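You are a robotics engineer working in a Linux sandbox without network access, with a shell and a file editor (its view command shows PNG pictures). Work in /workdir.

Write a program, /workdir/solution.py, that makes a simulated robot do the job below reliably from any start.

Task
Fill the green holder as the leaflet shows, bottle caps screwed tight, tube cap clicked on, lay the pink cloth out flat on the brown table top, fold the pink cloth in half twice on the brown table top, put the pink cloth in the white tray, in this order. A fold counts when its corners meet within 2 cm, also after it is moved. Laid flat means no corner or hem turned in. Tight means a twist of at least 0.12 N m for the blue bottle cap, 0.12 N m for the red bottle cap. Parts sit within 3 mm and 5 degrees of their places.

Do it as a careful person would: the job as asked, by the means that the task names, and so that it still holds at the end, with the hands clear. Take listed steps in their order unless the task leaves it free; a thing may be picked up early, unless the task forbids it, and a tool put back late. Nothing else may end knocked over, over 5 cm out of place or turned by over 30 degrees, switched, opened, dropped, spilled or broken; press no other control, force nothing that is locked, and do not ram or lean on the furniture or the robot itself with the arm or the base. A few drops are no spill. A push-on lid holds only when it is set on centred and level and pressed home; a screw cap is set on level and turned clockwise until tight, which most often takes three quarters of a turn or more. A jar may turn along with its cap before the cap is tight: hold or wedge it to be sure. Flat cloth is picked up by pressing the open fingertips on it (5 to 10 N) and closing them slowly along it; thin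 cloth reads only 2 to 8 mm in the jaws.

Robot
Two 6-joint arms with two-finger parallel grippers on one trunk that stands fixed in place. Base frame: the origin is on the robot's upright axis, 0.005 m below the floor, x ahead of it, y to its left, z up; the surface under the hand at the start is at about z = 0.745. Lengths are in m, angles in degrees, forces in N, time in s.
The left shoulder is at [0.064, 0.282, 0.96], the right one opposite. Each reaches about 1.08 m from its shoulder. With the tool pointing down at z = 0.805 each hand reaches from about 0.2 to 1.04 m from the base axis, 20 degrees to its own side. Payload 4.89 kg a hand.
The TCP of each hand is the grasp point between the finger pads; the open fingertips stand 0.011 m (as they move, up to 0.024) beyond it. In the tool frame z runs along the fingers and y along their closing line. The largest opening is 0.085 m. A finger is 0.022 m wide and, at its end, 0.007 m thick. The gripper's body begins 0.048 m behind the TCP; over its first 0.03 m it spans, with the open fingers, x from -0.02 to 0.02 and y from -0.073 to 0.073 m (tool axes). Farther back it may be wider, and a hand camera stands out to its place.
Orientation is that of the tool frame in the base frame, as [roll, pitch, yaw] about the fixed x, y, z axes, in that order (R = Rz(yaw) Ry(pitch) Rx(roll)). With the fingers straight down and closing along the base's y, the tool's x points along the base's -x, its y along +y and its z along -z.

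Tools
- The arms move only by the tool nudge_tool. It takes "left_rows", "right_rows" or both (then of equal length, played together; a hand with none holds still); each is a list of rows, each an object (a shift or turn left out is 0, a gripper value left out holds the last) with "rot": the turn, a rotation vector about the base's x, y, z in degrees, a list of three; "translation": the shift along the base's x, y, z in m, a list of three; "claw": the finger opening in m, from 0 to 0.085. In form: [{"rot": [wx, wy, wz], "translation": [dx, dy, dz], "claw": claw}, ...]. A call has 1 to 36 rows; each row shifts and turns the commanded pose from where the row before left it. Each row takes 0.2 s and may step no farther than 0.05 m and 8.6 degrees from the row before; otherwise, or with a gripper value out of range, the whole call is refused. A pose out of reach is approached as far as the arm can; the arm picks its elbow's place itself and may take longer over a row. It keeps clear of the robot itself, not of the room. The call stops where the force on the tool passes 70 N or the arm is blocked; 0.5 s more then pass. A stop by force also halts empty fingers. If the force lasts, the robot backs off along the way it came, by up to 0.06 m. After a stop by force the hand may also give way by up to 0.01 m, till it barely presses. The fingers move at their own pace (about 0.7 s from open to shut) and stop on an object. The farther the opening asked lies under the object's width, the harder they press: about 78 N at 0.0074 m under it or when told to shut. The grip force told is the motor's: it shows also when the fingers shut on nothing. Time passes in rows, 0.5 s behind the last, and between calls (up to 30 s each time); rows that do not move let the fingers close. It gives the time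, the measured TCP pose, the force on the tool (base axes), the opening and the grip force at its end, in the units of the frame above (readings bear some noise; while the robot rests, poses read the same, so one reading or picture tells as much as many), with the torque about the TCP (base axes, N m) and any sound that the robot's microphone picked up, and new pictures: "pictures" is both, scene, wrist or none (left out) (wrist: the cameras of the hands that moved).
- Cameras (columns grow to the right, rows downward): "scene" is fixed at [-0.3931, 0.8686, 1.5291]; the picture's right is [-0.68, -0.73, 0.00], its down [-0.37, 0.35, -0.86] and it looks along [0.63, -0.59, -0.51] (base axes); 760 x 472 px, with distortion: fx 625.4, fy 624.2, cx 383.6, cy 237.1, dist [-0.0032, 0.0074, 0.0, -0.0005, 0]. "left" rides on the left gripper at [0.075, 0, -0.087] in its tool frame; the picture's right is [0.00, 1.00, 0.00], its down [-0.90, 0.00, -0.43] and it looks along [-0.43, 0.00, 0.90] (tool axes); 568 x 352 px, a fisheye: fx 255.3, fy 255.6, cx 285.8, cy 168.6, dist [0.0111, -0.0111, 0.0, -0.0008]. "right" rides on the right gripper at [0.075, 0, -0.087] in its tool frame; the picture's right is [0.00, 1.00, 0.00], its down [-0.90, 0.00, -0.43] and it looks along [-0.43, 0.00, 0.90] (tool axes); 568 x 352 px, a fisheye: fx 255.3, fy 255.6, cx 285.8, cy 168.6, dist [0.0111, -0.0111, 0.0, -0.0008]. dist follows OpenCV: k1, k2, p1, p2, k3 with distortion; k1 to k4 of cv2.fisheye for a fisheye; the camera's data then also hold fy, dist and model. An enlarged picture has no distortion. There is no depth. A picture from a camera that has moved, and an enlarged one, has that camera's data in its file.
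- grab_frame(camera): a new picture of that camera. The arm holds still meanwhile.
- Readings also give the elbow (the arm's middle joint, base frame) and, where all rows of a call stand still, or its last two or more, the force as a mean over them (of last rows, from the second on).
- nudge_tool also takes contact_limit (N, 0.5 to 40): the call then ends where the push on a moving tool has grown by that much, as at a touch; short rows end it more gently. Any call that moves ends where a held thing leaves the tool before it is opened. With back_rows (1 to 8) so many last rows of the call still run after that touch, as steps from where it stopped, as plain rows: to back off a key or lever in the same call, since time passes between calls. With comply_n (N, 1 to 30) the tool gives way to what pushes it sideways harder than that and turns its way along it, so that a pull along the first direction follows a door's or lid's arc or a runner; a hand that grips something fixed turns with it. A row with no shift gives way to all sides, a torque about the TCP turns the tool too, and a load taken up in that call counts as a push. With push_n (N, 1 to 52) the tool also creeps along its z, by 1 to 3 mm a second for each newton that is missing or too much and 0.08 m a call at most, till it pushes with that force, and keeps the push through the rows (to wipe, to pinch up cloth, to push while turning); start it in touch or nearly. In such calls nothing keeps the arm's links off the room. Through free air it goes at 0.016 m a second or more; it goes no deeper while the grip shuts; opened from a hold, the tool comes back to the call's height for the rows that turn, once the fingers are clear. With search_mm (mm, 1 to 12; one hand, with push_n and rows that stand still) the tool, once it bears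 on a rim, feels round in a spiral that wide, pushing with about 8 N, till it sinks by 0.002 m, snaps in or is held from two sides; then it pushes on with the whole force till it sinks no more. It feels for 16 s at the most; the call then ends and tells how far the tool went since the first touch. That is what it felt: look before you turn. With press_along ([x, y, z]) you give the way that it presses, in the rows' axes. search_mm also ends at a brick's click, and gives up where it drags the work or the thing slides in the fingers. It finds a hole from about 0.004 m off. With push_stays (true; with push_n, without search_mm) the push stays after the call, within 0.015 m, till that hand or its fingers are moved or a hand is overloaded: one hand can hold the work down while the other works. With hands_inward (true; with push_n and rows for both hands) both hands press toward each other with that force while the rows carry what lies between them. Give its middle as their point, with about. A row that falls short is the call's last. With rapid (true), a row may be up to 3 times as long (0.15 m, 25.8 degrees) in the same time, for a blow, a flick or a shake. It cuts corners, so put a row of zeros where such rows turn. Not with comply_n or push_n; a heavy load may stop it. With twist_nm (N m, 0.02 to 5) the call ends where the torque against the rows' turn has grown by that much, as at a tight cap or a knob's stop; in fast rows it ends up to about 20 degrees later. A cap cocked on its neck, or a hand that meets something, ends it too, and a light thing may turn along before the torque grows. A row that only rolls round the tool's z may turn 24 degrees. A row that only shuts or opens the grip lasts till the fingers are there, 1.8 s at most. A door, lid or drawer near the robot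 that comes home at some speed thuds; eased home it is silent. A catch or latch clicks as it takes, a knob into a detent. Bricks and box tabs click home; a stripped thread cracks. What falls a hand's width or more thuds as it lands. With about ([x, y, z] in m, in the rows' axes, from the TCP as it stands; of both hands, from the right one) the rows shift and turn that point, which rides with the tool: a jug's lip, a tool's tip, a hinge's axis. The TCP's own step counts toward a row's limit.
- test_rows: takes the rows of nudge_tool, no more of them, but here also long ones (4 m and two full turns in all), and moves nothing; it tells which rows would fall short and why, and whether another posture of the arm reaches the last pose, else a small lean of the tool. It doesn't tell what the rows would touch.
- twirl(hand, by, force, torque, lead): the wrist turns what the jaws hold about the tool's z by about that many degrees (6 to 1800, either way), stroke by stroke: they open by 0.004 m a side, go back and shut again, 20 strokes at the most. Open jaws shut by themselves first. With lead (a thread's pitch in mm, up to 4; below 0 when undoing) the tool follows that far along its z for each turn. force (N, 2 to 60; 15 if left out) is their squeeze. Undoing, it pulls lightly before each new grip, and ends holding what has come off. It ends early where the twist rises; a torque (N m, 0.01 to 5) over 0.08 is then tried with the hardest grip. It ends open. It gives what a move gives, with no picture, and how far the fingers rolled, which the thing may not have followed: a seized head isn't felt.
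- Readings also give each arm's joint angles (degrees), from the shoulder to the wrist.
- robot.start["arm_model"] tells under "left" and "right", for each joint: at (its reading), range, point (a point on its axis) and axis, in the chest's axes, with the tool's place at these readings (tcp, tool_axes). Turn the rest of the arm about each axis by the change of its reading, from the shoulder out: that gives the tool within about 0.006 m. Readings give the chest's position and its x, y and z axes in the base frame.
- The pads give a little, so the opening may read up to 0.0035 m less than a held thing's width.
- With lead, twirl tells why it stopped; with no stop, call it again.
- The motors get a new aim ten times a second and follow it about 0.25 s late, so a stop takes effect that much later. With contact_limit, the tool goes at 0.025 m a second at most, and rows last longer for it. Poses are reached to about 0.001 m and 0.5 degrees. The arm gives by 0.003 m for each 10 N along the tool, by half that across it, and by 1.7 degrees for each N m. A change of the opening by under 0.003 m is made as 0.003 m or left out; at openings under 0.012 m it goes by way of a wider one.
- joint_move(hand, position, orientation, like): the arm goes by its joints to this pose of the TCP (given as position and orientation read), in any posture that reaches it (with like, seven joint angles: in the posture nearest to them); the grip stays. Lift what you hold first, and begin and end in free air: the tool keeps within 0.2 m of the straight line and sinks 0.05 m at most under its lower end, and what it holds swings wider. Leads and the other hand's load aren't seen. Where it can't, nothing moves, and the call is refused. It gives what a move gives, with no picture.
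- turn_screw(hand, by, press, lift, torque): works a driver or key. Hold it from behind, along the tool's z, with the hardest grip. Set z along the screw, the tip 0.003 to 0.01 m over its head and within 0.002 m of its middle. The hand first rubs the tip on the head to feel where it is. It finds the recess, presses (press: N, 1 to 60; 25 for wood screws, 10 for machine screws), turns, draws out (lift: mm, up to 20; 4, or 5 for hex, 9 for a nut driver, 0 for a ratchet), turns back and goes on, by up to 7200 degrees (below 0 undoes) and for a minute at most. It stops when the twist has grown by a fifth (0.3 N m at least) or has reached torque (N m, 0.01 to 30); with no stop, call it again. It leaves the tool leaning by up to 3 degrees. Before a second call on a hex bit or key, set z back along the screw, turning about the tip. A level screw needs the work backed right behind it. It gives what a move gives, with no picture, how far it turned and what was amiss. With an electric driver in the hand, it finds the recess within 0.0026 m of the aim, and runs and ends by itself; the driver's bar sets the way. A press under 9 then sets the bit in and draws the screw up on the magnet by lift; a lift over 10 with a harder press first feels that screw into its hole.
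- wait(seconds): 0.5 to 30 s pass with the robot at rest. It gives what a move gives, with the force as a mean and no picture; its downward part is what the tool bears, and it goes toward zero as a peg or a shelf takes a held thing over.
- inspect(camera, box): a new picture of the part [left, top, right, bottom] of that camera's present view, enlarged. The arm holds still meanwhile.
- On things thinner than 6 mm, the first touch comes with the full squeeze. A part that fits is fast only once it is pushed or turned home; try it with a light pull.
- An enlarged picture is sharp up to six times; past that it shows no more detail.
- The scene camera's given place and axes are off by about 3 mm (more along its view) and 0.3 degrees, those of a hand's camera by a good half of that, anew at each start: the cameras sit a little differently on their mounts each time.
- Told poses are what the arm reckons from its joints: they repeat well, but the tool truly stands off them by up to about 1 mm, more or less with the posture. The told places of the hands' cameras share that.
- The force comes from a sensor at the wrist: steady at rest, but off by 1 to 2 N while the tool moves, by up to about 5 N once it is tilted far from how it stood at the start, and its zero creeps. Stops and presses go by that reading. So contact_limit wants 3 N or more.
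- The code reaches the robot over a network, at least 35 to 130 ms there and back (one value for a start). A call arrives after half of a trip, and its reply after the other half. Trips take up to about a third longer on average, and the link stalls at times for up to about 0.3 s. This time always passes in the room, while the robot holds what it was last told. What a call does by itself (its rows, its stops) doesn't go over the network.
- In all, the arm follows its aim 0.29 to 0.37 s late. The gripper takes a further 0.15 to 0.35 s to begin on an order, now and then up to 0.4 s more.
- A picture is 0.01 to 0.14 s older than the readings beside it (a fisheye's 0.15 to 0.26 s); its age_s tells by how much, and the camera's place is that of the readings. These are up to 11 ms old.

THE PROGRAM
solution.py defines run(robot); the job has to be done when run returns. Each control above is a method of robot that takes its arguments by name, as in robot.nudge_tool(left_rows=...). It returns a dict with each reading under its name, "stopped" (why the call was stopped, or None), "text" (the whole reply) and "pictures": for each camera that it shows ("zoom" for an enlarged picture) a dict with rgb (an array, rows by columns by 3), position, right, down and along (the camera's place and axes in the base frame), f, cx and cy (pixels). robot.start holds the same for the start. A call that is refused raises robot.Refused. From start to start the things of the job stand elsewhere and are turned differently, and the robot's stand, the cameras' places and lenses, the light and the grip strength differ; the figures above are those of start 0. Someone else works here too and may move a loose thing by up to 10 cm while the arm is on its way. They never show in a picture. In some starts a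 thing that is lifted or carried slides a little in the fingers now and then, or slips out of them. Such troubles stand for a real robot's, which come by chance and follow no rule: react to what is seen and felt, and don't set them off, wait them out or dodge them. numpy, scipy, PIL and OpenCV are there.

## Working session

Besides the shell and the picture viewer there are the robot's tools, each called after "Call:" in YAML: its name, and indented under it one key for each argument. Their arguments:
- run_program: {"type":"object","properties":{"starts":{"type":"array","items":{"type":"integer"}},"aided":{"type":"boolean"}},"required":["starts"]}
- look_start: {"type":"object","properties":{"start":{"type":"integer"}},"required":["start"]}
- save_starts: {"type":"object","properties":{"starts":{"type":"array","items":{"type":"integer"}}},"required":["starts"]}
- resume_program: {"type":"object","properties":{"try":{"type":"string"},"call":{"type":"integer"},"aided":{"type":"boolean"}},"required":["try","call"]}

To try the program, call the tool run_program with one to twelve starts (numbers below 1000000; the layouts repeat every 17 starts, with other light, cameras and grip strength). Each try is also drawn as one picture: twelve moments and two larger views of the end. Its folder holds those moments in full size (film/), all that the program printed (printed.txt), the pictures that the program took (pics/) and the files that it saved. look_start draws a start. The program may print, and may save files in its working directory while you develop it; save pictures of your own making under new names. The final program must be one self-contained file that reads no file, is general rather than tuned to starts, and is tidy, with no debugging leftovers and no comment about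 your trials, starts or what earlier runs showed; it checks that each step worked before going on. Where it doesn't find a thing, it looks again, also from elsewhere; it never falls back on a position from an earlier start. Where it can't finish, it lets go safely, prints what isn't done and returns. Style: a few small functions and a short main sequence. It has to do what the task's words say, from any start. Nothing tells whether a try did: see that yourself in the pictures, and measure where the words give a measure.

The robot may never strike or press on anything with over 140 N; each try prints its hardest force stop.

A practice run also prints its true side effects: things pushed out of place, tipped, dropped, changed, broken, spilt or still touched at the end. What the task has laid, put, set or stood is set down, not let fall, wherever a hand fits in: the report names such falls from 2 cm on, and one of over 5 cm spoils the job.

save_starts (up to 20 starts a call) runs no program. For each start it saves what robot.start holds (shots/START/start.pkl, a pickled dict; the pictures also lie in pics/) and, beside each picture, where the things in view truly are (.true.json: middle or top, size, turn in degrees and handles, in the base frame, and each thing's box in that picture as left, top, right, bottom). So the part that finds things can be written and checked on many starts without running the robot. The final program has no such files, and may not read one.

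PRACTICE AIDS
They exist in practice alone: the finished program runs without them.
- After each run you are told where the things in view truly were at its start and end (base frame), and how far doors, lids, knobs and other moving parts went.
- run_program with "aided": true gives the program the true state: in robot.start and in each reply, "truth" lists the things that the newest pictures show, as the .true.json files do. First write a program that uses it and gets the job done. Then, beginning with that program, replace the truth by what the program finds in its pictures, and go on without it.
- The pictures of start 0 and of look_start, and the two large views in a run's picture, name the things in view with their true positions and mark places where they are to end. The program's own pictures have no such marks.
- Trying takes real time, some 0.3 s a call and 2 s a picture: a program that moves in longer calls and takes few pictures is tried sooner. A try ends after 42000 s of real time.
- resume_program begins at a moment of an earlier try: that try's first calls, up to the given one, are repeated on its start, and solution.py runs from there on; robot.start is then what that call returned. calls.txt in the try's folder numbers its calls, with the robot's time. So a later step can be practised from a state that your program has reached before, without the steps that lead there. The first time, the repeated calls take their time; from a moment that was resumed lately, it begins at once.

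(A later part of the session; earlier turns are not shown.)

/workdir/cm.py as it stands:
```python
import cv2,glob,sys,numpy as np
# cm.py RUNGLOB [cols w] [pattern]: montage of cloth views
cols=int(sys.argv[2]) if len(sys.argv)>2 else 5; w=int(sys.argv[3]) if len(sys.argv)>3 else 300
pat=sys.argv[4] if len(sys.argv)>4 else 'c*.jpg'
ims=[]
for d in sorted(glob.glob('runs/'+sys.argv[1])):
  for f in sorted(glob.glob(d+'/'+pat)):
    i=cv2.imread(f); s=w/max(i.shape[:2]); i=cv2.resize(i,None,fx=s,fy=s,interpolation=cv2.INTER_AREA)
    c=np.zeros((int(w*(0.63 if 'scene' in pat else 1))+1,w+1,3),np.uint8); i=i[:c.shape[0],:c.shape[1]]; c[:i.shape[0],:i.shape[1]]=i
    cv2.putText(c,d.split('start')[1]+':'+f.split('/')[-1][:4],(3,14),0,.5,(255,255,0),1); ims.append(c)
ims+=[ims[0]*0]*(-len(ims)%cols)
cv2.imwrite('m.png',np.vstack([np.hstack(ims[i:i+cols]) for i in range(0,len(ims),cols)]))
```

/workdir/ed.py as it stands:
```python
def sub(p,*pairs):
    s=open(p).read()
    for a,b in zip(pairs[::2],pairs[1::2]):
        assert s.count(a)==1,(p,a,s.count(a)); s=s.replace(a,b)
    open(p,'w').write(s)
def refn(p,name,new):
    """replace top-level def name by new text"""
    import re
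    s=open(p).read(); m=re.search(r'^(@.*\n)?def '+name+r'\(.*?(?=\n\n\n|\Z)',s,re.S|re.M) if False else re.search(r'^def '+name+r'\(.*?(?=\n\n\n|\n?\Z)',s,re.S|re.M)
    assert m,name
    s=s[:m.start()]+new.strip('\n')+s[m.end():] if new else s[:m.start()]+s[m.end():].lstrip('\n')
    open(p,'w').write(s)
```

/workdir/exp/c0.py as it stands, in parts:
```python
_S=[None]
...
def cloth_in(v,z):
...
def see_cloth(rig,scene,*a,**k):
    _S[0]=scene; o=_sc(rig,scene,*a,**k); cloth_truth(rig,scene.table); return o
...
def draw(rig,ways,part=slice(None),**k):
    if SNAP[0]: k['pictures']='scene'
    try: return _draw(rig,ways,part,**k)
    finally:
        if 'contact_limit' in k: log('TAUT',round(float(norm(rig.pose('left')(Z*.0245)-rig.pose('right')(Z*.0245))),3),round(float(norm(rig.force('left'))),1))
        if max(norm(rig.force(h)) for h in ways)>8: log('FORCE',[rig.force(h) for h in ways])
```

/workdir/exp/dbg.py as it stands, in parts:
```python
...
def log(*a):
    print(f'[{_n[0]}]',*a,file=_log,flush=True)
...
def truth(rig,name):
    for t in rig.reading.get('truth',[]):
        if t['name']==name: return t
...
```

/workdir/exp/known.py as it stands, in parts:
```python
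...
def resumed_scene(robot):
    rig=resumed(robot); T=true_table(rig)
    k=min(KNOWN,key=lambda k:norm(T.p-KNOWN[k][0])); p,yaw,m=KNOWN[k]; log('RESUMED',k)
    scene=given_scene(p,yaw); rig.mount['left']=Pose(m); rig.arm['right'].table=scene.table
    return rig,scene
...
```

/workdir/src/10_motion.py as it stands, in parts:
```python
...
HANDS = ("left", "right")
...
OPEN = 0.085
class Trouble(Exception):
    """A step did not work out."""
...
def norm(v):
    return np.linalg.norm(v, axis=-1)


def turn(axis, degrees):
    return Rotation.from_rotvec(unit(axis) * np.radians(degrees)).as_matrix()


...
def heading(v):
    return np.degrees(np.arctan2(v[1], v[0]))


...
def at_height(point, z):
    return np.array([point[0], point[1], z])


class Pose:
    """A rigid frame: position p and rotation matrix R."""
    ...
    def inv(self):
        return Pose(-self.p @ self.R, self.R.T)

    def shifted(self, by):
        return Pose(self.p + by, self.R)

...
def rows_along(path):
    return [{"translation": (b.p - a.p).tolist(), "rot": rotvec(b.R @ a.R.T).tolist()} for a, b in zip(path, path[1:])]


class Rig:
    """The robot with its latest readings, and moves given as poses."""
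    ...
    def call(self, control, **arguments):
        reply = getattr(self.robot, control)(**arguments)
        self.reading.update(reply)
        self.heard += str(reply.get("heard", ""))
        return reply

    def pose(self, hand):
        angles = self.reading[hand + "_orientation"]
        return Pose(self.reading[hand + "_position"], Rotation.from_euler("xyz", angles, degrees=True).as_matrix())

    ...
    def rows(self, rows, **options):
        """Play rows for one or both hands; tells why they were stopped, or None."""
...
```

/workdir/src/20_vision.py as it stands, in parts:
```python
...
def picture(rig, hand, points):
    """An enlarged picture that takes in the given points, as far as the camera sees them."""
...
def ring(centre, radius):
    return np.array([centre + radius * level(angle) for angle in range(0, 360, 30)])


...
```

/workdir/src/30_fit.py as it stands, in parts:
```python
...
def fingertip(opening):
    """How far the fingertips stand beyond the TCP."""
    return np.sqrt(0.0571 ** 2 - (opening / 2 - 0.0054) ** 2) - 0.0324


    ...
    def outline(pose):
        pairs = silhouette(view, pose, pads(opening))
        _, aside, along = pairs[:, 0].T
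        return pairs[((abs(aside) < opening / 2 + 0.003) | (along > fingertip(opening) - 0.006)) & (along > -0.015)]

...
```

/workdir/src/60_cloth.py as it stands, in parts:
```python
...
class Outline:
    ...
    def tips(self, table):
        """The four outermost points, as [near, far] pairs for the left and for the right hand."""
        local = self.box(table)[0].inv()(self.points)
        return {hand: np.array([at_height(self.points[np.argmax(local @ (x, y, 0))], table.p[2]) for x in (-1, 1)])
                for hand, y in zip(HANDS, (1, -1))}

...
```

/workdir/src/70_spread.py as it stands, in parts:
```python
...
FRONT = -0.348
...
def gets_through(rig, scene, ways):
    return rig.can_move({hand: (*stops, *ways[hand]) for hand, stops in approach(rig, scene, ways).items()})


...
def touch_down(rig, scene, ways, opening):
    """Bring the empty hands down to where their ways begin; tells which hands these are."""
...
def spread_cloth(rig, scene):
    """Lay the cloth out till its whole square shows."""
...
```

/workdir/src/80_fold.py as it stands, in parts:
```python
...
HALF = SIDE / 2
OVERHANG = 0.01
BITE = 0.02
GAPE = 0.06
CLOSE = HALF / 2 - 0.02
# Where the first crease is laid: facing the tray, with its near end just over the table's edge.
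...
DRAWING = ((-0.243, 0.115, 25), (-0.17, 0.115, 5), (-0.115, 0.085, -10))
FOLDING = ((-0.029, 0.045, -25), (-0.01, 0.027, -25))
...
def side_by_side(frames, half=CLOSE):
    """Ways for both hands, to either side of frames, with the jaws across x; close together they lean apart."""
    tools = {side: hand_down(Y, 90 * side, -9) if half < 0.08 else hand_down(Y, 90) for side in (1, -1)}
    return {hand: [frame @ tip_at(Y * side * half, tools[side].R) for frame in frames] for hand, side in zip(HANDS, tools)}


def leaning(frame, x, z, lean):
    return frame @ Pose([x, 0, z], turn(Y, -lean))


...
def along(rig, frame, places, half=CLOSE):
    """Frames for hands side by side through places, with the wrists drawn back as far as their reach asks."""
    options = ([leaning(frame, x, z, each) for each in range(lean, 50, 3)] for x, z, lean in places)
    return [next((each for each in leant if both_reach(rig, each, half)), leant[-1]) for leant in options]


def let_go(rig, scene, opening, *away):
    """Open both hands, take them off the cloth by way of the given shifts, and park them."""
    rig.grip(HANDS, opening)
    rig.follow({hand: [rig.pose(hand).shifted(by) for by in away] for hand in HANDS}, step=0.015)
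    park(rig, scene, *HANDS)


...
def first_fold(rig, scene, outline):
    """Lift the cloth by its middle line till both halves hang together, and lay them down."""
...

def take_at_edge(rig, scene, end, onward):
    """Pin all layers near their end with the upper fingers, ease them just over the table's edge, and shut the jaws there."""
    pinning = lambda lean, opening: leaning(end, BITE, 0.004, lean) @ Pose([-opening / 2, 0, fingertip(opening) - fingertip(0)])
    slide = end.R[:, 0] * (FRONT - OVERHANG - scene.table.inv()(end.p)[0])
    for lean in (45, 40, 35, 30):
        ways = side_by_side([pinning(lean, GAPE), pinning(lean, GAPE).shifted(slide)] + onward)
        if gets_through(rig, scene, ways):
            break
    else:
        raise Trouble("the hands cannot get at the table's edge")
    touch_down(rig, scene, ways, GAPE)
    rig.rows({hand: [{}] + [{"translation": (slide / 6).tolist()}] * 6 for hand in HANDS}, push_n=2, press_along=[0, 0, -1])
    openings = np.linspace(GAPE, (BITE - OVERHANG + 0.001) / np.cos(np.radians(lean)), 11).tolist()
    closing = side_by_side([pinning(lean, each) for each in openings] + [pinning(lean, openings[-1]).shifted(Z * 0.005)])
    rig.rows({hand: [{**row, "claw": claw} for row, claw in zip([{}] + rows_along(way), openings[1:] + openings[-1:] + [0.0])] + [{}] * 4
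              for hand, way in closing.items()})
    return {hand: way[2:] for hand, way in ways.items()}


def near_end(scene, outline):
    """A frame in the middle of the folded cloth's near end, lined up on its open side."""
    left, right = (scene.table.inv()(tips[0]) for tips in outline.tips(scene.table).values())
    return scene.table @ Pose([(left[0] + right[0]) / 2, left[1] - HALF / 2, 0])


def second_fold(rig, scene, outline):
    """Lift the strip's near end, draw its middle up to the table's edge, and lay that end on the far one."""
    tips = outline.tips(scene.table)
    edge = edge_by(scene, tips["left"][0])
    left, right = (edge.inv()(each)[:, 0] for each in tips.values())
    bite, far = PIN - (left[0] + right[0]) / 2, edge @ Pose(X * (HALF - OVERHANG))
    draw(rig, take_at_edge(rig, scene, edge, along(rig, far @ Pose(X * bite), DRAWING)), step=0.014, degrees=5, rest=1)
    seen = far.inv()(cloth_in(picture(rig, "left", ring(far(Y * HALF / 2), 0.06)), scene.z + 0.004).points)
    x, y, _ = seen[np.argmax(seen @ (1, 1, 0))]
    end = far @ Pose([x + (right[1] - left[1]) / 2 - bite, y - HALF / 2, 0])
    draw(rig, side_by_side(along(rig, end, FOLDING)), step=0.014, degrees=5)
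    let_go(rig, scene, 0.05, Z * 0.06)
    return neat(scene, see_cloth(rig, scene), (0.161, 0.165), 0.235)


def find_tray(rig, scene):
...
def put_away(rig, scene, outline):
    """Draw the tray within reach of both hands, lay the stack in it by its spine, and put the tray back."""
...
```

```bash
cd /workdir && python3 cm.py '075*' 3 440; grep -v CLOTH runs/075_start10/log.txt | sed -n '17,34p;44,60p' | cut -c1-300
```

```text
[15]     t=701.9 w=21 nudge  l:[0.4294, 0.0231, 0.7686] [144.8, 7.4, 82.3] F[1.5, 0.1, 0.2] T[-0.03, 0.2, -0.05] w0.0601 g0.0 r:[0.4229, -0.0941, 0.7684] [-144.7, 7.0, -87.8] F[2.3, -0.6, 2.0] T[0.0, 0.42, 0.09] w0.0605 g0.0 
[16]     t=703.8 w=25 nudge {'contact_limit': 8} l:[0.4291, 0.0235, 0.7395] [144.3, 7.4, 81.9] F[1.6, -0.2, 1.6] T[0.0, 0.11, -0.03] w0.0601 g1.1 r:[0.4242, -0.094, 0.7397] [-144.9, 7.5, -87.8] F[1.9, -0.6, 3.7] T[-0.01, 0.31, 0.1] w0.0605 g0.6 
[17] REL pinned [[4, 1, -2], [2, 1, -1], [-2, 0, 0], [-4, -2, 3]] max 10 [-0.1875  0.1001  0.0091]
[18]     t=706.0 w=33 nudge {'push_n': 2, 'press_along': [0, 0, -1]} l:[0.4038, 0.025, 0.7392] [144.3, 7.4, 81.8] F[2.5, 0.1, 1.4] T[-0.03, 0.12, -0.06] w0.0605 g0.7 r:[0.399, -0.0934, 0.7404] [-145.0, 7.5, -87.8] F[2.0, -0.5, 2.0] T[0.01, 0.28, 0.09] w0.0605 g1.0 
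[20] REL slid [[4, 1, -2], [2, 0, -1], [-2, 0, -1], [-5, -2, 3]] max 10 [-0.2118  0.1011  0.0096]
[21]     t=709.3 w=49 nudge  l:[0.4191, 0.0247, 0.757] [144.5, 7.4, 82.0] F[0.4, -0.1, 1.6] T[-0.03, 0.1, -0.03] w0.0133 g1.5 r:[0.4143, -0.0942, 0.7579] [-144.7, 7.6, -87.7] F[1.5, -0.5, 2.0] T[0.01, 0.32, 0.1] w0.0137 g1.3 
[23]     t=711.1 w=62 nudge  l:[0.4203, 0.0243, 0.7631] [144.0, 7.6, 81.9] F[1.9, -1.5, 5.4] T[-0.05, 0.03, -0.04] w0.0043 g54.6 r:[0.4146, -0.0943, 0.7632] [-144.7, 7.7, -87.7] F[1.6, 1.3, 3.0] T[-0.01, 0.26, 0.1] w0.0035 g13.4 
[24] SCOOPW 0.0043,0.0035
[25]     t=718.1 w=103 nudge  l:[0.685, -0.3172, 0.9329] [162.3, 8.6, 83.5] F[0.8, -0.2, -0.2] T[-0.09, 0.13, -0.07] w0.0035 g54.6 r:[0.6798, -0.4346, 0.9338] [-162.2, 8.6, -90.5] F[1.0, 0.6, 1.1] T[-0.01, 0.18, 0.06] w0.0031 g10.5 
[26]     t=722.1 w=126 nudge  l:[0.5363, -0.3079, 0.7752] [147.4, 7.5, 82.2] F[2.4, -0.8, 1.0] T[0.0, 0.25, -0.04] w0.0035 g54.2 r:[0.5297, -0.425, 0.7753] [-147.2, 7.5, -88.8] F[2.2, 0.0, 2.0] T[0.03, 0.35, 0.08] w0.0031 g10.8 
[27]     t=723.5 w=133 nudge  l:[0.5362, -0.3078, 0.775] [147.4, 7.5, 82.2] F[2.1, -0.4, -0.2] T[0.02, 0.26, -0.04] w0.0164 g0.1 r:[0.5292, -0.425, 0.7753] [-147.3, 7.5, -88.8] F[1.9, -0.4, 1.6] T[0.0, 0.34, 0.06] w0.016 g0.0 
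[28]     t=725.6 w=137 nudge  l:[0.5121, -0.3066, 0.8544] [147.4, 7.5, 82.2] F[1.4, 0.0, -0.5] T[-0.05, 0.14, -0.05] w0.0164 g0.0 r:[0.5043, -0.4237, 0.8549] [-147.2, 7.5, -88.8] F[1.3, -0.5, 1.0] T[0.01, 0.22, 0.05] w0.016 g0.1 
[29]     t=729.6 w=140 nudge  l:[0.46, 0.295, 0.9856] [-179.6, 0.3, 179.7] F[-0.4, 0.2, -0.4] T[-0.02, -0.03, 0.0] w0.0164 g0.1 r:[0.4253, -0.4242, 0.9858] [179.8, 0.0, -179.8] F[0.4, 0.0, -0.3] T[0.0, 0.05, 0.02] w0.016 g0.1 
[30]     t=730.9 w=140 nudge  l:[0.4602, 0.295, 0.9856] [-179.7, 0.2, 179.8] F[0.0, -0.1, -0.4] T[0.03, 0.02, -0.01] w0.0406 g0.1 
[31]     t=732.2 w=141 nudge  l:[0.4611, 0.2956, 0.9862] [179.7, 0.0, -179.9] F[0.3, 0.2, 0.0] T[-0.02, 0.07, 0.0] w0.0406 g0.1 
[32]     t=733.6 w=142 nudge  r:[0.4254, -0.4244, 0.9855] [179.7, 0.0, -179.8] F[0.8, -0.1, -0.1] T[0.01, 0.13, 0.0] w0.0402 g0.1 
[33]     t=734.9 w=143 nudge  r:[0.4245, -0.4238, 0.9856] [-179.8, 0.2, 179.8] F[0.6, 0.1, 0.1] T[-0.05, 0.1, 0.01] w0.0402 g0.0 
[33] >> slide_tray
[42] STEP tray 0 [0.1545 0.152 ] 0.248
[42] REL end [[-1, 0, -3], [4, 3, -1], [6, -5, 2], [-9, 2, 2]] max 16 [-0.0735 -0.2469  0.0106]
```

View /workdir/m.png

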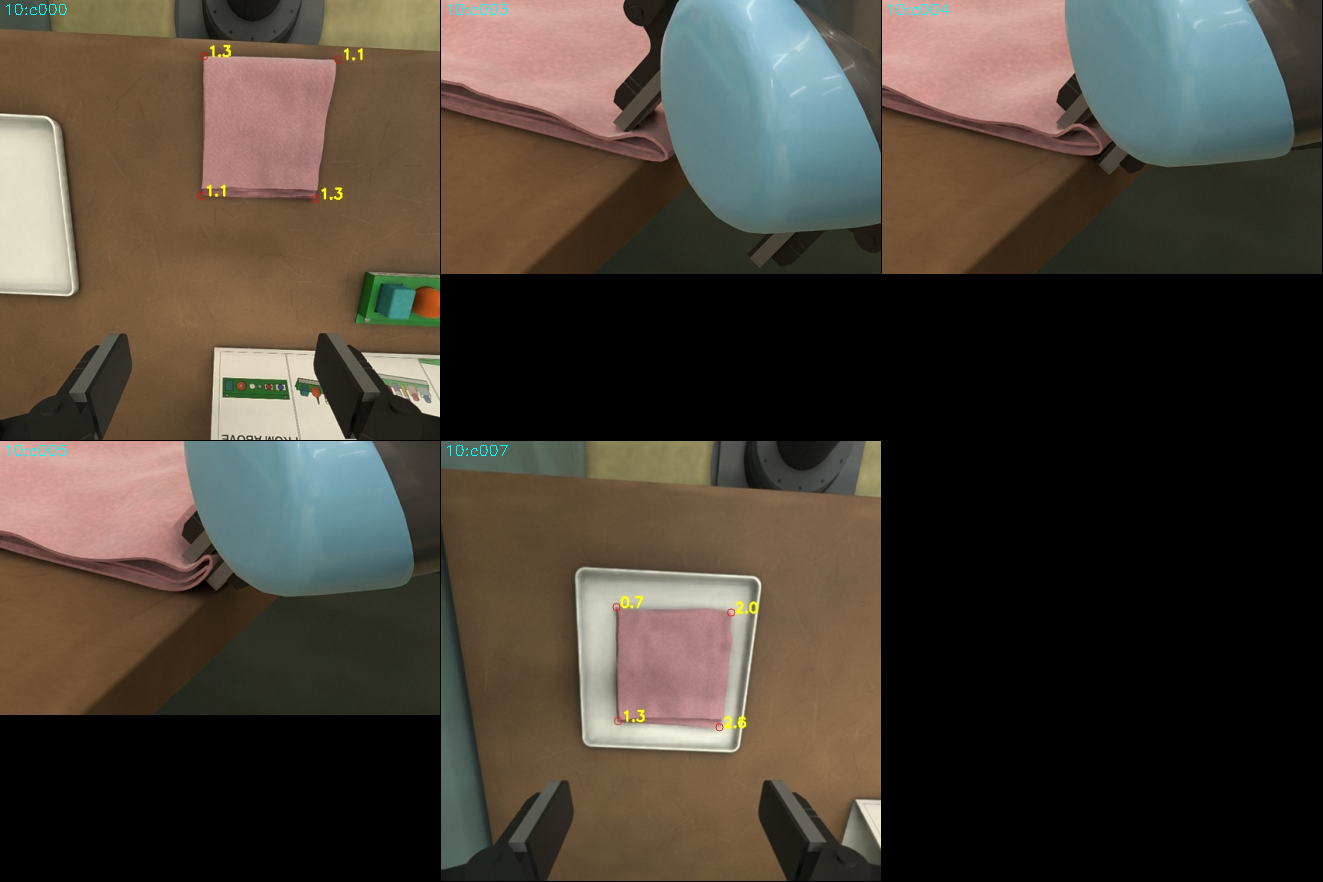

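```bash
cd /workdir && grep -n "STEP first_fold" -A24 runs/070_start10/log.txt | cut -c1-260; grep -n "^PIN\|^OVERHANG\|^FRONT\|^DRAWING\|^FOLDING" runs/070_start10/*.py
```

```text
32:[26] STEP first_fold 0 [0.2987 0.1517] 0.488
33-[26] >> take_at_edge
34-[27] NOGO left hand would fall short: row 15 (row 15: the arm would meet the robot's body; short by 0.01 m and 0.0 degrees; another posture of the arm reaches the last pose) right hand would fall short: row 14,
35-[29]     t=654.0 w=137 nudge  l:[0.4144, 0.0197, 0.7744] [139.7, 7.0, 81.3] F[1.6, -0.1, 0.4] T[-0.03, 0.22, -0.04] w0.0406 g0.0 r:[0.4079, -0.0987, 0.7745] [-139.5, 6.8, -87.0] F[2.4, -0.7, 1.4] T[0.01, 0.39, 0.09] w0.0402 g0.1 
36-[30]     t=655.9 w=139 nudge {'contact_limit': 8} l:[0.4137, 0.0187, 0.7452] [139.3, 6.7, 81.3] F[0.9, -0.2, 0.1] T[-0.01, 0.12, -0.02] w0.0406 g0.1 r:[0.4081, -0.0988, 0.7452] [-139.5, 6.9, -87.0] F[2.0, -0.4, 2.4] T[-0.02, 0.43, 0.07] w0.0402 g0.0 
37-[31]     t=659.5 w=152 nudge  l:[0.4166, 0.0189, 0.7562] [142.3, 7.0, 81.6] F[-28.3, -1.2, -20.3] T[-0.25, 1.1, 0.07] w0.007 g18.2 r:[0.4093, -0.0992, 0.7576] [-142.3, 7.3, -87.4] F[-32.1, 3.2, -16.9] T[0.28, 1.24, -0.14] w0.0027 g54.8 
38-[31] SCOOPW 0.007,0.0027
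39-[32]     t=664.6 w=173 nudge  l:[0.494, 0.0143, 0.8543] [-172.6, 8.8, 88.4] F[0.5, -0.6, 0.2] T[0.09, 0.05, -0.02] w0.0023 g54.5 r:[0.4895, -0.1029, 0.8525] [172.7, 8.8, -94.2] F[0.0, -0.1, 0.6] T[-0.04, -0.03, 0.03] w0.0023 g54.7 
40-[33] OUTLINE v 5 area 0.063 edges [] [([-0.266, 0.101], 83, 0.3, [74, 82]), ([-0.259, 0.026], 90, 0.2, [74, 74]), ([-0.184, 0.033], 96, 0.0, [66, 73]), ([-0.183, 0.101], 96, 1.1, [82, 65])]
41-[34]     t=667.1 w=186 nudge  l:[0.5717, 0.0134, 0.7845] [-155.0, 8.3, 91.0] F[0.2, 0.5, -1.0] T[-0.06, 0.09, 0.02] w0.0023 g54.6 r:[0.5658, -0.1046, 0.7851] [154.8, 8.3, -96.7] F[-0.2, 0.7, -0.2] T[-0.1, -0.05, 0.06] w0.0023 g55.2 
42-[35] CLOTH held [[-0.208, 0.099, 0.04], [-0.209, 0.101, 0.039], [-0.186, 0.101, 0.009], [-0.184, 0.101, 0.008]] 0.26 0.777
43-[36]     t=669.1 w=195 nudge  l:[0.5718, 0.0134, 0.7843] [-155.1, 8.3, 91.0] F[0.1, 0.8, -0.8] T[-0.08, 0.11, 0.03] w0.0499 g0.1 r:[0.5657, -0.1047, 0.7851] [154.8, 8.3, -96.7] F[-0.3, 0.6, -0.3] T[-0.08, 0.0, 0.05] w0.0495 g0.0 
44-[37]     t=670.8 w=199 nudge  l:[0.5718, 0.0133, 0.8445] [-155.1, 8.3, 91.0] F[0.3, 0.3, -1.1] T[-0.03, 0.15, -0.02] w0.0499 g0.0 r:[0.566, -0.1048, 0.8447] [154.9, 8.3, -96.7] F[-0.5, 0.6, -0.6] T[-0.1, -0.01, 0.03] w0.0495 g0.0 
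45-[38]     t=674.5 w=201 nudge  l:[0.4606, 0.2949, 0.9853] [-179.5, -0.2, -180.0] F[-0.1, 0.1, -0.3] T[0.0, 0.01, 0.0] w0.0499 g0.0 r:[0.4252, -0.4235, 0.9864] [179.6, 0.0, -179.9] F[0.6, 0.3, 0.1] T[-0.07, 0.1, 0.02] w0.0495 g0.1 
46-[39] CLOTH free [[-0.191, 0.098, 0.012], [-0.19, 0.1, 0.009], [-0.186, 0.101, 0.008], [-0.184, 0.101, 0.007]] 0.26 0.752
47-[40]     t=677.6 w=204 nudge  l:[0.6725, -0.0934, 1.0183] [179.7, -8.4, 179.9] F[0.3, 0.5, -1.2] T[-0.04, 0.09, 0.0] w0.085 g0.2 
48-[41] OUTLINE v 8 area 0.256 edges [] [([-0.332, -0.049], 91, 1.9, [145, 151]), ([-0.181, -0.047], 90, 2.6, [147, 147]), ([-0.335, 0.106], 91, 3.0, [152, 149]), ([-0.185, 0.103], 96, 1.5, [148, 147])]
49-[41] CLOTH  [[-0.191, 0.098, 0.012], [-0.19, 0.1, 0.009], [-0.186, 0.101, 0.008], [-0.184, 0.101, 0.007]] 0.26 0.752
50-[41] STEP second_fold 0 [0.1534 0.156 ] 0.256
51-[42]     t=679.9 w=206 nudge  r:[0.6484, -0.3719, 1.019] [-179.9, -8.6, 179.9] F[0.3, 0.2, -0.6] T[-0.07, 0.06, 0.02] w0.085 g0.1 
52-[43] >> slide_tray
53-[44]     t=683.0 w=209 nudge  r:[0.5028, -0.3966, 0.8184] [180.0, -0.1, -92.8] F[0.5, -0.2, 0.4] T[0.01, 0.08, 0.03] w0.0304 g0.0 
54-[45]     t=685.7 w=211 nudge {'contact_limit': 6} r:[0.5027, -0.3968, 0.7683] [179.9, -0.1, -92.9] F[0.2, -0.3, 0.2] T[0.0, 0.05, 0.01] w0.0304 g0.0 
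55-[46]     t=688.0 w=213 nudge  r:[0.5025, -0.3968, 0.7681] [179.9, -0.1, -92.8] F[0.4, -0.5, 0.8] T[0.05, 0.07, 0.07] w0.0027 g50.0 
56-[47]     t=690.8 w=216 nudge  r:[0.4521, -0.2991, 0.7679] [180.0, 0.0, -93.2] F[1.0, -1.6, 0.6] T[0.03, 0.11, -0.1] w0.0027 g50.1 
1254:FRONT = -0.34
1256:PINCH = 0.04
1504:OVERHANG = 0.014
1505:PIN = 0.007
1511:DRAWING = ((-0.243, 0.115, 25), (-0.17, 0.115, 5), (-0.115, 0.085, -10))
1512:FOLDING = ((-0.029, 0.045, -25), (-0.01, 0.027, -25))
```

```bash
cd /workdir && python3 - <<'E'
from ed import *
refn('src/80_fold.py','take_at_edge','''
def take_at_edge(rig, scene, end, onward):
    """Pin all layers near their end with the upper fingers, ease them just over the table's edge, and shut the jaws there."""
    pinning = lambda lean, opening: leaning(end, BITE, 0.004, lean) @ Pose([-opening / 2, 0, fingertip(opening) - fingertip(0)])
    inside = scene.table.inv()(end.p)[0] - FRONT
    slide = end.R[:, 0] * min(0, -OVERHANG - inside)
    for lean in (45, 40, 35, 30):
        spans = np.linspace(BITE + max(inside, 0) + 0.008, BITE + min(inside, -OVERHANG) + 0.001, 7)
        openings = np.clip(spans / np.cos(np.radians(lean)), 0.013, OPEN).tolist()
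        ways = side_by_side([pinning(lean, openings[0]), pinning(lean, openings[0]).shifted(slide)] + onward)
        if gets_through(rig, scene, ways):
            break
    else:
        raise Trouble("the hands cannot get at the table's edge")
    touch_down(rig, scene, ways, openings[0])
    rig.rows({hand: [{}] + [{"translation": (slide / 6).tolist()}] * 6 for hand in HANDS}, push_n=2, press_along=[0, 0, -1])
    closing = side_by_side([pinning(lean, each) for each in openings] + [pinning(lean, openings[-1]).shifted(Z * 0.005)])
    rig.rows({hand: [{**row, "claw": claw} for row, claw in zip([{}] + rows_along(way), openings[1:] + openings[-1:] + [0.0])] + [{}] * 4
              for hand, way in closing.items()})
    return {hand: way[2:] for hand, way in ways.items()}
''')
refn('src/80_fold.py','second_fold','''
def second_fold(rig, scene, outline):
    """Lift the strip's near end, draw its middle up to the table's edge, and lay that end on the far one."""
    near = near_end(scene, outline)
    far = near @ Pose(X * (SPINE + HALF - scene.table.inv()(near.p)[0]))
    left, right = (near.inv()(tips) for tips in outline.tips(scene.table).values())
    ways = take_at_edge(rig, scene, near, along(rig, far, DRAWING))
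    draw(rig, ways, slice(1), step=0.014, degrees=5)
    draw(rig, ways, slice(1, None), step=0.014, degrees=5, rest=1)
    seen = far.inv()(cloth_in(picture(rig, "left", ring(far(Y * HALF / 2), 0.06)), scene.z + 0.004).points)
    corner = Pose(at_height(seen[np.argmax(seen @ (1, 1, 0))], 0), turn(Z, sum(heading(end) - 90 for end in left - right)))
    draw(rig, side_by_side(along(rig, far @ corner @ Pose([left[0, 0] - BITE, -HALF / 2, 0]), FOLDING)), step=0.014, degrees=5)
    let_go(rig, scene, 0.05, Z * 0.06)
    return neat(scene, see_cloth(rig, scene), (0.161, 0.165), 0.235)
''')
sub('src/80_fold.py','GAPE = 0.06\n','SPINE = FRONT + 0.01\n','(-0.243, 0.115, 25), (-0.17, 0.115, 5), (-0.115, 0.085, -10)','(-0.238, 0.115, 25), (-0.17, 0.115, 5), (-0.115, 0.085, -10)',
 'FOLDING = ((-0.029, 0.045, -25), (-0.01, 0.027, -25))','FOLDING = ((-0.025, 0.045, -25), (-0.006, 0.027, -25))')
E
cat > exp/rel.py <<'E'
_z0=[]
def rel(rig,tag,fresh=False):
    if fresh: rig.call('grab_frame',camera='left')
    t=truth(rig,'pink cloth')
    if not t or 'own_corners' not in t: return
    c=_S[0].table.inv()(t['own_corners'])
    if tag=='fold2': _z0[:]=[np.argsort(c[:,2])]
    if tag=='fold1':
        o=np.argsort(c[:,0]); p=[c[o[:2]],c[o[2:]]]; p=[q[np.argsort(q[:,2])] for q in p]
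        log('REL',tag,[((q[1]-q[0])*1000).round().astype(int).tolist() for q in p],'near',p[0].mean(0)[:2]); return
    d=((c-c.mean(0))*1000)[_z0[0]]; log('REL',tag,d.round().astype(int).tolist(),'max',round(1000*norm(c[:,None]-c).max()),c.mean(0)[:2]); return c
_neat2=neat
_R=[None]
def neat(scene,o,longest,least):
    rel(_R[0],{.465:'fold1',.235:'fold2'}.get(least,'tray')); return _neat2(scene,o,longest,least)
_ri=Rig.__init__
def _rinit(self,robot): _ri(self,robot); _R[0]=self
Rig.__init__=_rinit
_rr=Rig.rows
def _rows(self,rows,**k):
    r=_rr(self,rows,**k)
    if k.get('push_n')==2:
        log('LEAN',round(np.degrees(np.arccos(-self.pose('left').R[2,2]))))
        if _z0 and 'truth' in self.reading and truth(self,'pink cloth') : rel(self,'slid',True)
    return r
Rig.rows=_rows
E
cat > exp/i3.py <<'E'
def run(robot):
    rig,scene=resumed_scene(robot); 
    o=second_fold(rig, scene, first_fold(rig, scene, spread_cloth(rig,scene)))
    put_away(rig, scene, o)
E
sed -i "s/ and truth(self,'pink cloth') :/:/" exp/rel.py
./b.sh exp/k0.py exp/c0.py exp/h1.py exp/rel.py exp/res.py exp/known.py exp/i3.py
```

```text
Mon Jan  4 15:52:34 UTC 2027
```

Call:
resume_program:
  try: "runs/047_start10"
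  call: 224
  aided: true

```text
start 10: the program ran to its end; ended at 753 s after 73 calls; force stops 0; side effects: none; picture: runs/076_start10/film.png
truly, at the start (base frame, m): cleaner dropper bottle middle [0.646, 0.278, 0.777], turned -122.0 degrees; anti-static dropper bottle middle [0.571, 0.332, 0.777], turned -171.0 degrees; yellow dusting brush middle [0.522, 0.293, 0.744], turned 90.0 degrees; purple swab tube middle [0.527, 0.206, 0.773], turned 81.0 degrees; orange dust blower middle [0.648, -0.017, 0.783], turned -34.0 degrees; teal polishing block middle [0.588, 0.444, 0.763], turned 143.0 degrees; blue bottle cap middle [0.576, 0.174, 0.748], turned -175.0 degrees; red bottle cap middle [0.555, 0.037, 0.748], turned -148.0 degrees; white tube cap middle [0.656, 0.124, 0.745], turned 1.0 degrees; pink cloth middle [0.658, -0.137, 0.753], its own corners [[0.667, -0.08, 0.738], [0.727, -0.158, 0.738], [0.715, -0.253, 0.738], [0.602, -0.123, 0.742]], 29% lying open; brown table top top [0.774, -0.081, 0.737], turned -93.0 degrees; tray top [0.607, -0.403, 0.741], turned -93.0 degrees; white tray middle [0.607, -0.403, 0.747], turned -93.0 degrees; wiping kit leaflet middle [0.914, 0.103, 0.869], turned -92.0 degrees
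truly, at the end (base frame, m): cleaner dropper bottle middle [0.734, 0.335, 0.781], turned -91.0 degrees; anti-static dropper bottle middle [0.732, 0.289, 0.781], turned -92.0 degrees; yellow dusting brush middle [0.73, 0.255, 0.798], turned 103.0 degrees; purple swab tube middle [0.729, 0.225, 0.777], turned 21.0 degrees; orange dust blower middle [0.727, 0.183, 0.787], turned -68.0 degrees; teal polishing block middle [0.724, 0.136, 0.767], turned 87.0 degrees; blue bottle cap middle [0.734, 0.335, 0.815], turned -70.0 degrees; red bottle cap middle [0.732, 0.289, 0.815], turned -32.0 degrees; white tube cap middle [0.729, 0.225, 0.811], turned -61.0 degrees; pink cloth middle [0.614, -0.389, 0.745], its own corners [[0.68, -0.314, 0.745], [0.69, -0.322, 0.745], [0.691, -0.323, 0.744], [0.682, -0.323, 0.742]], 26% lying open; brown table top top [0.774, -0.081, 0.737], turned -93.0 degrees; tray top [0.611, -0.403, 0.741], turned -93.0 degrees; white tray middle [0.611, -0.403, 0.747], turned -93.0 degrees
```

```bash
cd /workdir && grep -E "REL|LEAN|SCOOPW|STEP|PRINT|CRASH" runs/076_start10/log.txt | cut -c1-200; grep -A9 ">> take_at_edge" runs/076_start10/log.txt | grep " t=" | cut -c1-260; grep -B2 "REL fold2" runs/076_start10/log.txt | cut -c1-260
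```

```text
[23] REL fold1 [[2, 2, 5], [-1, 0, 1]] near [-0.3565  0.0961]
[23] STEP first_fold 0 [0.3    0.1515] 0.489
[28] LEAN 41
[29] SCOOPW 0.0027,0.0035
[38] REL fold2 [[3, 1, -2], [1, 1, -1], [-1, 0, 0], [-2, -1, 2]] max 7 [-0.1994  0.1022]
[38] STEP second_fold 0 [0.1533 0.1566] 0.257
[52] LEAN 41
[53] REL slid [[4, 1, -2], [1, 1, -1], [-1, 0, 0], [-3, -1, 2]] max 8 [-0.2123  0.1016]
[54] SCOOPW 0.0043,0.0031
[72] REL tray [[-4, -3, -2], [5, -2, 0], [4, -1, 1], [-6, 6, 1]] max 14 [-0.0744 -0.2437]
[72] STEP tray 0 [0.1557 0.1582] 0.257
[26]     t=658.4 w=152 nudge  l:[0.4094, 0.019, 0.7755] [139.9, 6.9, 81.5] F[1.6, -0.2, 0.7] T[0.01, 0.25, -0.03] w0.0367 g0.0 r:[0.4036, -0.0989, 0.7753] [-139.6, 6.7, -86.9] F[2.1, -0.5, 1.6] T[-0.04, 0.38, 0.1] w0.0363 g0.2 
[27]     t=660.4 w=155 nudge {'contact_limit': 8} l:[0.4101, 0.0183, 0.7471] [139.4, 6.7, 81.5] F[1.4, 0.4, 1.2] T[-0.04, 0.27, -0.08] w0.0367 g0.0 r:[0.404, -0.099, 0.7468] [-139.6, 6.8, -86.9] F[2.2, -0.5, 1.8] T[-0.02, 0.36, 0.1] w0.0363 g0.1 
[28]     t=662.5 w=162 nudge {'push_n': 2, 'press_along': [0, 0, -1]} l:[0.4102, 0.0181, 0.7462] [139.5, 6.7, 81.5] F[1.3, 0.3, 0.7] T[-0.05, 0.21, -0.06] w0.0367 g0.0 r:[0.404, -0.099, 0.7468] [-139.6, 6.8, -86.9] F[2.3, -0.7, 2.0] T[0.01, 0.41, 0.13] w0.0363
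[29]     t=666.0 w=180 nudge  l:[0.4173, 0.0177, 0.7605] [139.6, 6.6, 81.6] F[-0.2, -0.3, 2.9] T[0.03, 0.19, 0.0] w0.0027 g14.8 r:[0.4085, -0.0996, 0.7576] [-140.4, 7.2, -87.0] F[-6.9, 1.2, -4.4] T[0.09, 0.55, 0.03] w0.0035 g18.1 
[30]     t=668.8 w=194 nudge  l:[0.3407, 0.0213, 0.8717] [154.6, 8.5, 83.1] F[0.9, -0.1, -0.1] T[-0.01, 0.13, -0.03] w0.0027 g14.0 r:[0.3371, -0.0956, 0.8751] [-154.0, 7.9, -89.0] F[1.5, -0.3, 1.2] T[-0.01, 0.27, 0.03] w0.0027 g13.7 
[31]     t=671.9 w=210 nudge  l:[0.4782, 0.0156, 0.8448] [-169.9, 8.7, 88.6] F[0.4, -0.2, -0.5] T[0.03, 0.09, -0.02] w0.0027 g14.1 r:[0.4727, -0.1023, 0.8445] [170.0, 9.1, -94.4] F[0.1, -0.1, 0.4] T[-0.03, -0.01, 0.01] w0.0027 g13.0 
[50]     t=705.5 w=254 nudge  l:[0.4229, 0.0219, 0.7733] [139.5, 6.7, 81.6] F[1.5, 0.4, 1.0] T[-0.05, 0.25, -0.09] w0.0433 g0.1 r:[0.4178, -0.0951, 0.7732] [-139.4, 6.8, -86.7] F[2.1, -0.9, 1.9] T[0.07, 0.4, 0.13] w0.0433 g0.1 
[51]     t=707.5 w=258 nudge {'contact_limit': 8} l:[0.4236, 0.0219, 0.7442] [139.5, 6.7, 81.1] F[1.1, -0.1, 1.8] T[0.0, 0.16, -0.03] w0.0433 g1.0 r:[0.417, -0.0958, 0.7443] [-139.4, 6.8, -87.1] F[2.3, -0.4, 4.8] T[0.0, 0.37, 0.13] w0.0437 g1.2 
[52]     t=709.6 w=269 nudge {'push_n': 2, 'press_along': [0, 0, -1]} l:[0.409, 0.0225, 0.7441] [139.7, 7.0, 81.2] F[2.6, 0.2, 2.0] T[-0.05, 0.19, -0.08] w0.0437 g1.0 r:[0.402, -0.0954, 0.7446] [-139.5, 6.9, -87.1] F[3.0, -0.9, 2.2] T[0.05, 0.35, 0.16] w0.0437
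[54]     t=713.2 w=289 nudge  l:[0.4179, 0.0214, 0.761] [139.3, 7.2, 81.1] F[-1.1, 0.7, 5.4] T[-0.08, 0.07, -0.05] w0.0043 g54.9 r:[0.4116, -0.0957, 0.7611] [-139.9, 7.1, -87.4] F[1.2, -0.9, 2.6] T[0.09, 0.24, 0.16] w0.0031 g55.1 
[55]     t=720.1 w=326 nudge  l:[0.6855, -0.319, 0.9325] [162.2, 8.7, 83.7] F[0.5, -0.9, -0.3] T[-0.01, 0.06, -0.02] w0.0039 g54.9 r:[0.6798, -0.4368, 0.9337] [-161.7, 8.3, -90.3] F[0.9, 0.9, 1.1] T[-0.04, 0.13, 0.03] w0.0031 g54.5 
[38] OUTLINE v 4 area 0.257 edges [] [([-0.342, -0.052], 93, 2.1, [146, 152]), ([-0.192, -0.046], 91, 2.9, [147, 147]), ([-0.198, 0.106], 93, 2.4, [148, 146]), ([-0.346, 0.103], 96, 1.8, [151, 148])]
[38] CLOTH  [[-0.202, 0.101, 0.01], [-0.201, 0.102, 0.008], [-0.199, 0.103, 0.007], [-0.197, 0.103, 0.006]] 0.26 0.75
[38] REL fold2 [[3, 1, -2], [1, 1, -1], [-1, 0, 0], [-2, -1, 2]] max 7 [-0.1994  0.1022]
```

```bash
cd /workdir && python3 - <<'E'
from ed import *
sub('src/80_fold.py','(-0.238, 0.115, 25)','(-0.231, 0.115, 25)','.shifted(Z * 0.005)])','.shifted(Z * 0.007)])')
E
cat cz.py; grep -E "OUTLINE|>> (lay_by|shake|stretch)|CLOTH" runs/063_start110/log.txt | cut -c1-250 | sed -n '8,34p'
```

```text
from dev import *
# cz.py RUN ids : the four true corners, rectified from above
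run=sys.argv[1]; ims=[]
def rect(v,p,z,r=.045,n=190):
    g=np.linspace(r,-r,n); P=np.stack([*np.meshgrid(p[0]+g,p[1]+g,indexing='ij'),np.full((n,n),z)],-1)
    u=np.float32(v.pixels(P)); return cv2.remap(bgr(v),u[...,0],u[...,1],cv2.INTER_CUBIC)
for k in map(int,sys.argv[2].split(',')):
    v=load(f'runs/{run}/view{k:03d}.pkl',mount=True); C=np.array(v.truth['pink cloth']['own_corners']); z=C[:,2].min()
    for i,c in enumerate(C):
        im=rect(v,c+unit(C.mean(0)-c)*.015,z); d=-unit(C.mean(0)-c)*.015; cv2.circle(im,(int(95-d[1]/.045*95),int(95-d[0]/.045*95)),2,(255,255,0),-1)
        cv2.putText(im,f'{k}:{i} z{1000*(c[2]-z):.0f}',(3,14),0,.5,(0,255,255),1); ims.append(np.clip(im*1.35,0,255).astype(np.uint8))
montage(ims,8,'m.png')
[188] >> shake_out
[202] OUTLINE v 33 area 0.306 edges [] [([-0.335, 0.011], 92, 2.5, [78, 109]), ([-0.282, -0.058], 66, 5.7, [21, 21]), ([-0.123, 0.043], 121, 0.6, [21, 21])]
[202] CLOTH  [[-0.253, 0.11, 0.001], [-0.135, 0.031, 0.043], [-0.283, -0.057, 0.001], [-0.307, 0.007, 0.005]] 0.3 0.81
[202] >> shake_out
[213] OUTLINE v 34 area 0.369 edges [] [([-0.119, -0.337], 94, 0.4, [125, 119]), ([-0.138, -0.081], 104, 2.2, [55, 47]), ([-0.133, -0.126], 172, 7.0, [44, 21])]
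[213] CLOTH  [[-0.215, -0.171, 0.001], [-0.14, -0.082, 0.001], [-0.221, -0.217, 0.007], [-0.162, -0.373, 0.027]] 0.37 0.8
[225] OUTLINE v 35 area 0.499 edges [] [([-0.216, -0.028], 101, 1.9, [236, 122]), ([-0.047, 0.093], 108, 2.2, [51, 48]), ([-0.129, 0.054], 104, 2.3, [22, 43]), ([-0.03, -0.22], 161, 0.4, [128, 21]), ([-0.056, -0.267], 33, 13.6, [23, 47])]
[225] CLOTH  [[-0.217, -0.024, 0.016], [-0.05, 0.094, 0.001], [-0.11, -0.06, 0.012], [-0.074, -0.243, 0.022]] 0.46 0.784
[238] OUTLINE v 36 area 0.823 edges [0.283, 0.283, 0.27] [([-0.338, -0.154], 83, 2.3, [247, 272]), ([-0.092, -0.177], 95, 2.8, [206, 245]), ([-0.06, 0.105], 104, 1.9, [57, 92]), ([-0.329, 0.129], 83, 4.6, [21, 33])]
[238] CLOTH  [[-0.326, 0.123, 0.023], [-0.063, 0.105, 0.001], [-0.096, -0.169, 0.002], [-0.305, -0.136, 0.004]] 0.82 0.758
[238] >> lay_by_edge
[251] OUTLINE v 37 area 0.825 edges [0.285, 0.289, 0.279] [([-0.098, -0.185], 97, 3.1, [288, 216]), ([-0.336, 0.137], 84, 3.3, [21, 215]), ([-0.06, 0.097], 104, 2.0, [56, 285]), ([-0.34, -0.152], 95, 2.5, [37, 33])]
[251] CLOTH  [[-0.33, 0.128, 0.018], [-0.062, 0.097, 0.001], [-0.102, -0.178, 0.002], [-0.324, -0.126, 0.001]] 0.82 0.757
[251] >> lay_by_edge
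[264] OUTLINE v 38 area 0.916 edges [0.285, 0.284] [([-0.017, -0.159], 85, 3.2, [119, 269]), ([-0.024, 0.125], 95, 1.0, [285, 125]), ([-0.309, 0.131], 94, 2.8, [228, 285]), ([-0.29, -0.172], 114, 2.2, [273, 33])]
[264] CLOTH  [[-0.306, 0.126, 0.016], [-0.025, 0.125, 0.001], [-0.018, -0.155, 0.001], [-0.298, -0.151, 0.012]] 0.9 0.75
[264] >> lay_by_edge
[277] OUTLINE v 39 area 0.916 edges [0.283, 0.279, 0.284, 0.302] [([-0.306, -0.181], 90, 1.3, [242, 280]), ([-0.023, -0.173], 90, 3.5, [278, 21]), ([-0.015, 0.111], 68, 4.8, [21, 286]), ([-0.317, 0.098], 106, 2.9, [279, 21]), ([-0.287, 0.119], 130, 1
[277] CLOTH  [[-0.021, 0.111, 0.009], [-0.024, -0.166, 0.003], [-0.304, -0.178, 0.001], [-0.298, 0.106, 0.011]] 0.91 0.747
[277] >> stretch
[285] OUTLINE v 40 area 0.943 edges [0.294, 0.293] [([-0.305, -0.177], 93, 1.3, [260, 277]), ([-0.011, -0.181], 88, 3.4, [293, 47]), ([-0.015, 0.112], 70, 4.3, [237, 294]), ([-0.319, 0.099], 113, 2.2, [277, 22]), ([-0.292, 0.121], 138, 0.9, [30, 56])
[285] CLOTH  [[-0.021, 0.112, 0.008], [-0.014, -0.172, 0.002], [-0.304, -0.173, 0.001], [-0.305, 0.112, 0.011]] 0.94 0.745
[285] >> lay_by_edge
[298] OUTLINE v 41 area 0.905 edges [0.287, 0.262] [([-0.019, -0.157], 82, 2.4, [249, 273]), ([-0.319, 0.124], 89, 2.2, [289, 239]), ([-0.033, 0.105], 82, 5.2, [28, 22]), ([-0.287, -0.183], 123, 1.2, [270, 30]), ([-0.049, 0.113], 147, 0.6, [21, 21])]
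[298] CLOTH  [[-0.317, 0.119, 0.007], [-0.06, 0.115, 0.001], [-0.021, -0.153, 0.002], [-0.298, -0.168, 0.012]] 0.89 0.756
[298] >> lay_by_edge
[311] OUTLINE v 42 area 0.86 edges [0.265] [([-0.276, -0.203], 91, 0.5, [252, 281]), ([-0.014, 0.113], 74, 3.7, [21, 240]), ([-0.014, -0.163], 77, 4.5, [31, 22]), ([-0.316, 0.073], 115, 2.1, [278, 32]), ([-0.291, 0.096], 141, 0.1, [29, 271])]
```

```bash
cd /workdir && python3 cz.py 063_start110 36,38,39,40,41,42,46,50; grep -E "OUTLINE" runs/063_start110/log.txt | cut -c1-70 | tail -22
```

```text
[277] OUTLINE v 39 area 0.916 edges [0.283, 0.279, 0.284, 0.302] [([-0
[285] OUTLINE v 40 area 0.943 edges [0.294, 0.293] [([-0.305, -0.177],
[298] OUTLINE v 41 area 0.905 edges [0.287, 0.262] [([-0.019, -0.157],
[311] OUTLINE v 42 area 0.86 edges [0.265] [([-0.276, -0.203], 91, 0.5
[324] OUTLINE v 43 area 0.806 edges [] [([-0.02, -0.151], 88, 1.7, [12
[335] OUTLINE v 44 area 0.4 edges [] [([-0.163, -0.319], 77, 1.0, [158
[347] OUTLINE v 45 area 0.471 edges [] [([-0.222, -0.044], 96, 2.6, [2
[360] OUTLINE v 46 area 0.888 edges [0.288, 0.291] [([-0.041, 0.138], 
[373] OUTLINE v 47 area 0.884 edges [0.266, 0.286] [([-0.012, 0.115], 
[386] OUTLINE v 48 area 0.877 edges [0.272, 0.282] [([-0.015, 0.111], 
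[399] OUTLINE v 49 area 0.882 edges [] [([-0.303, -0.194], 78, 1.5, [2
[410] OUTLINE v 50 area 0.399 edges [] [([-0.148, -0.323], 85, 1.4, [3
[422] OUTLINE v 51 area 0.441 edges [0.277] [([-0.195, -0.031], 82, 0.
[435] OUTLINE v 52 area 0.8 edges [0.286] [([-0.047, -0.137], 81, 2.9,
[448] OUTLINE v 53 area 0.846 edges [0.288] [([-0.014, -0.163], 72, 4.
[461] OUTLINE v 54 area 0.809 edges [0.285] [([-0.308, 0.128], 89, 1.2
[474] OUTLINE v 55 area 0.789 edges [] [([-0.275, 0.157], 88, 1.5, [22
[485] OUTLINE v 56 area 0.338 edges [] [([-0.134, -0.334], 73, 1.6, [1
[497] OUTLINE v 57 area 0.591 edges [] [([-0.037, -0.226], 91, 0.2, [3
[510] OUTLINE v 58 area 0.516 edges [] [([-0.247, 0.157], 86, 1.1, [55
[521] OUTLINE v 59 area 0.475 edges [] [([-0.307, -0.052], 96, 4.9, [2
[533] OUTLINE v 60 area 0.403 edges [] [([-0.032, 0.117], 84, 3.7, [49
```

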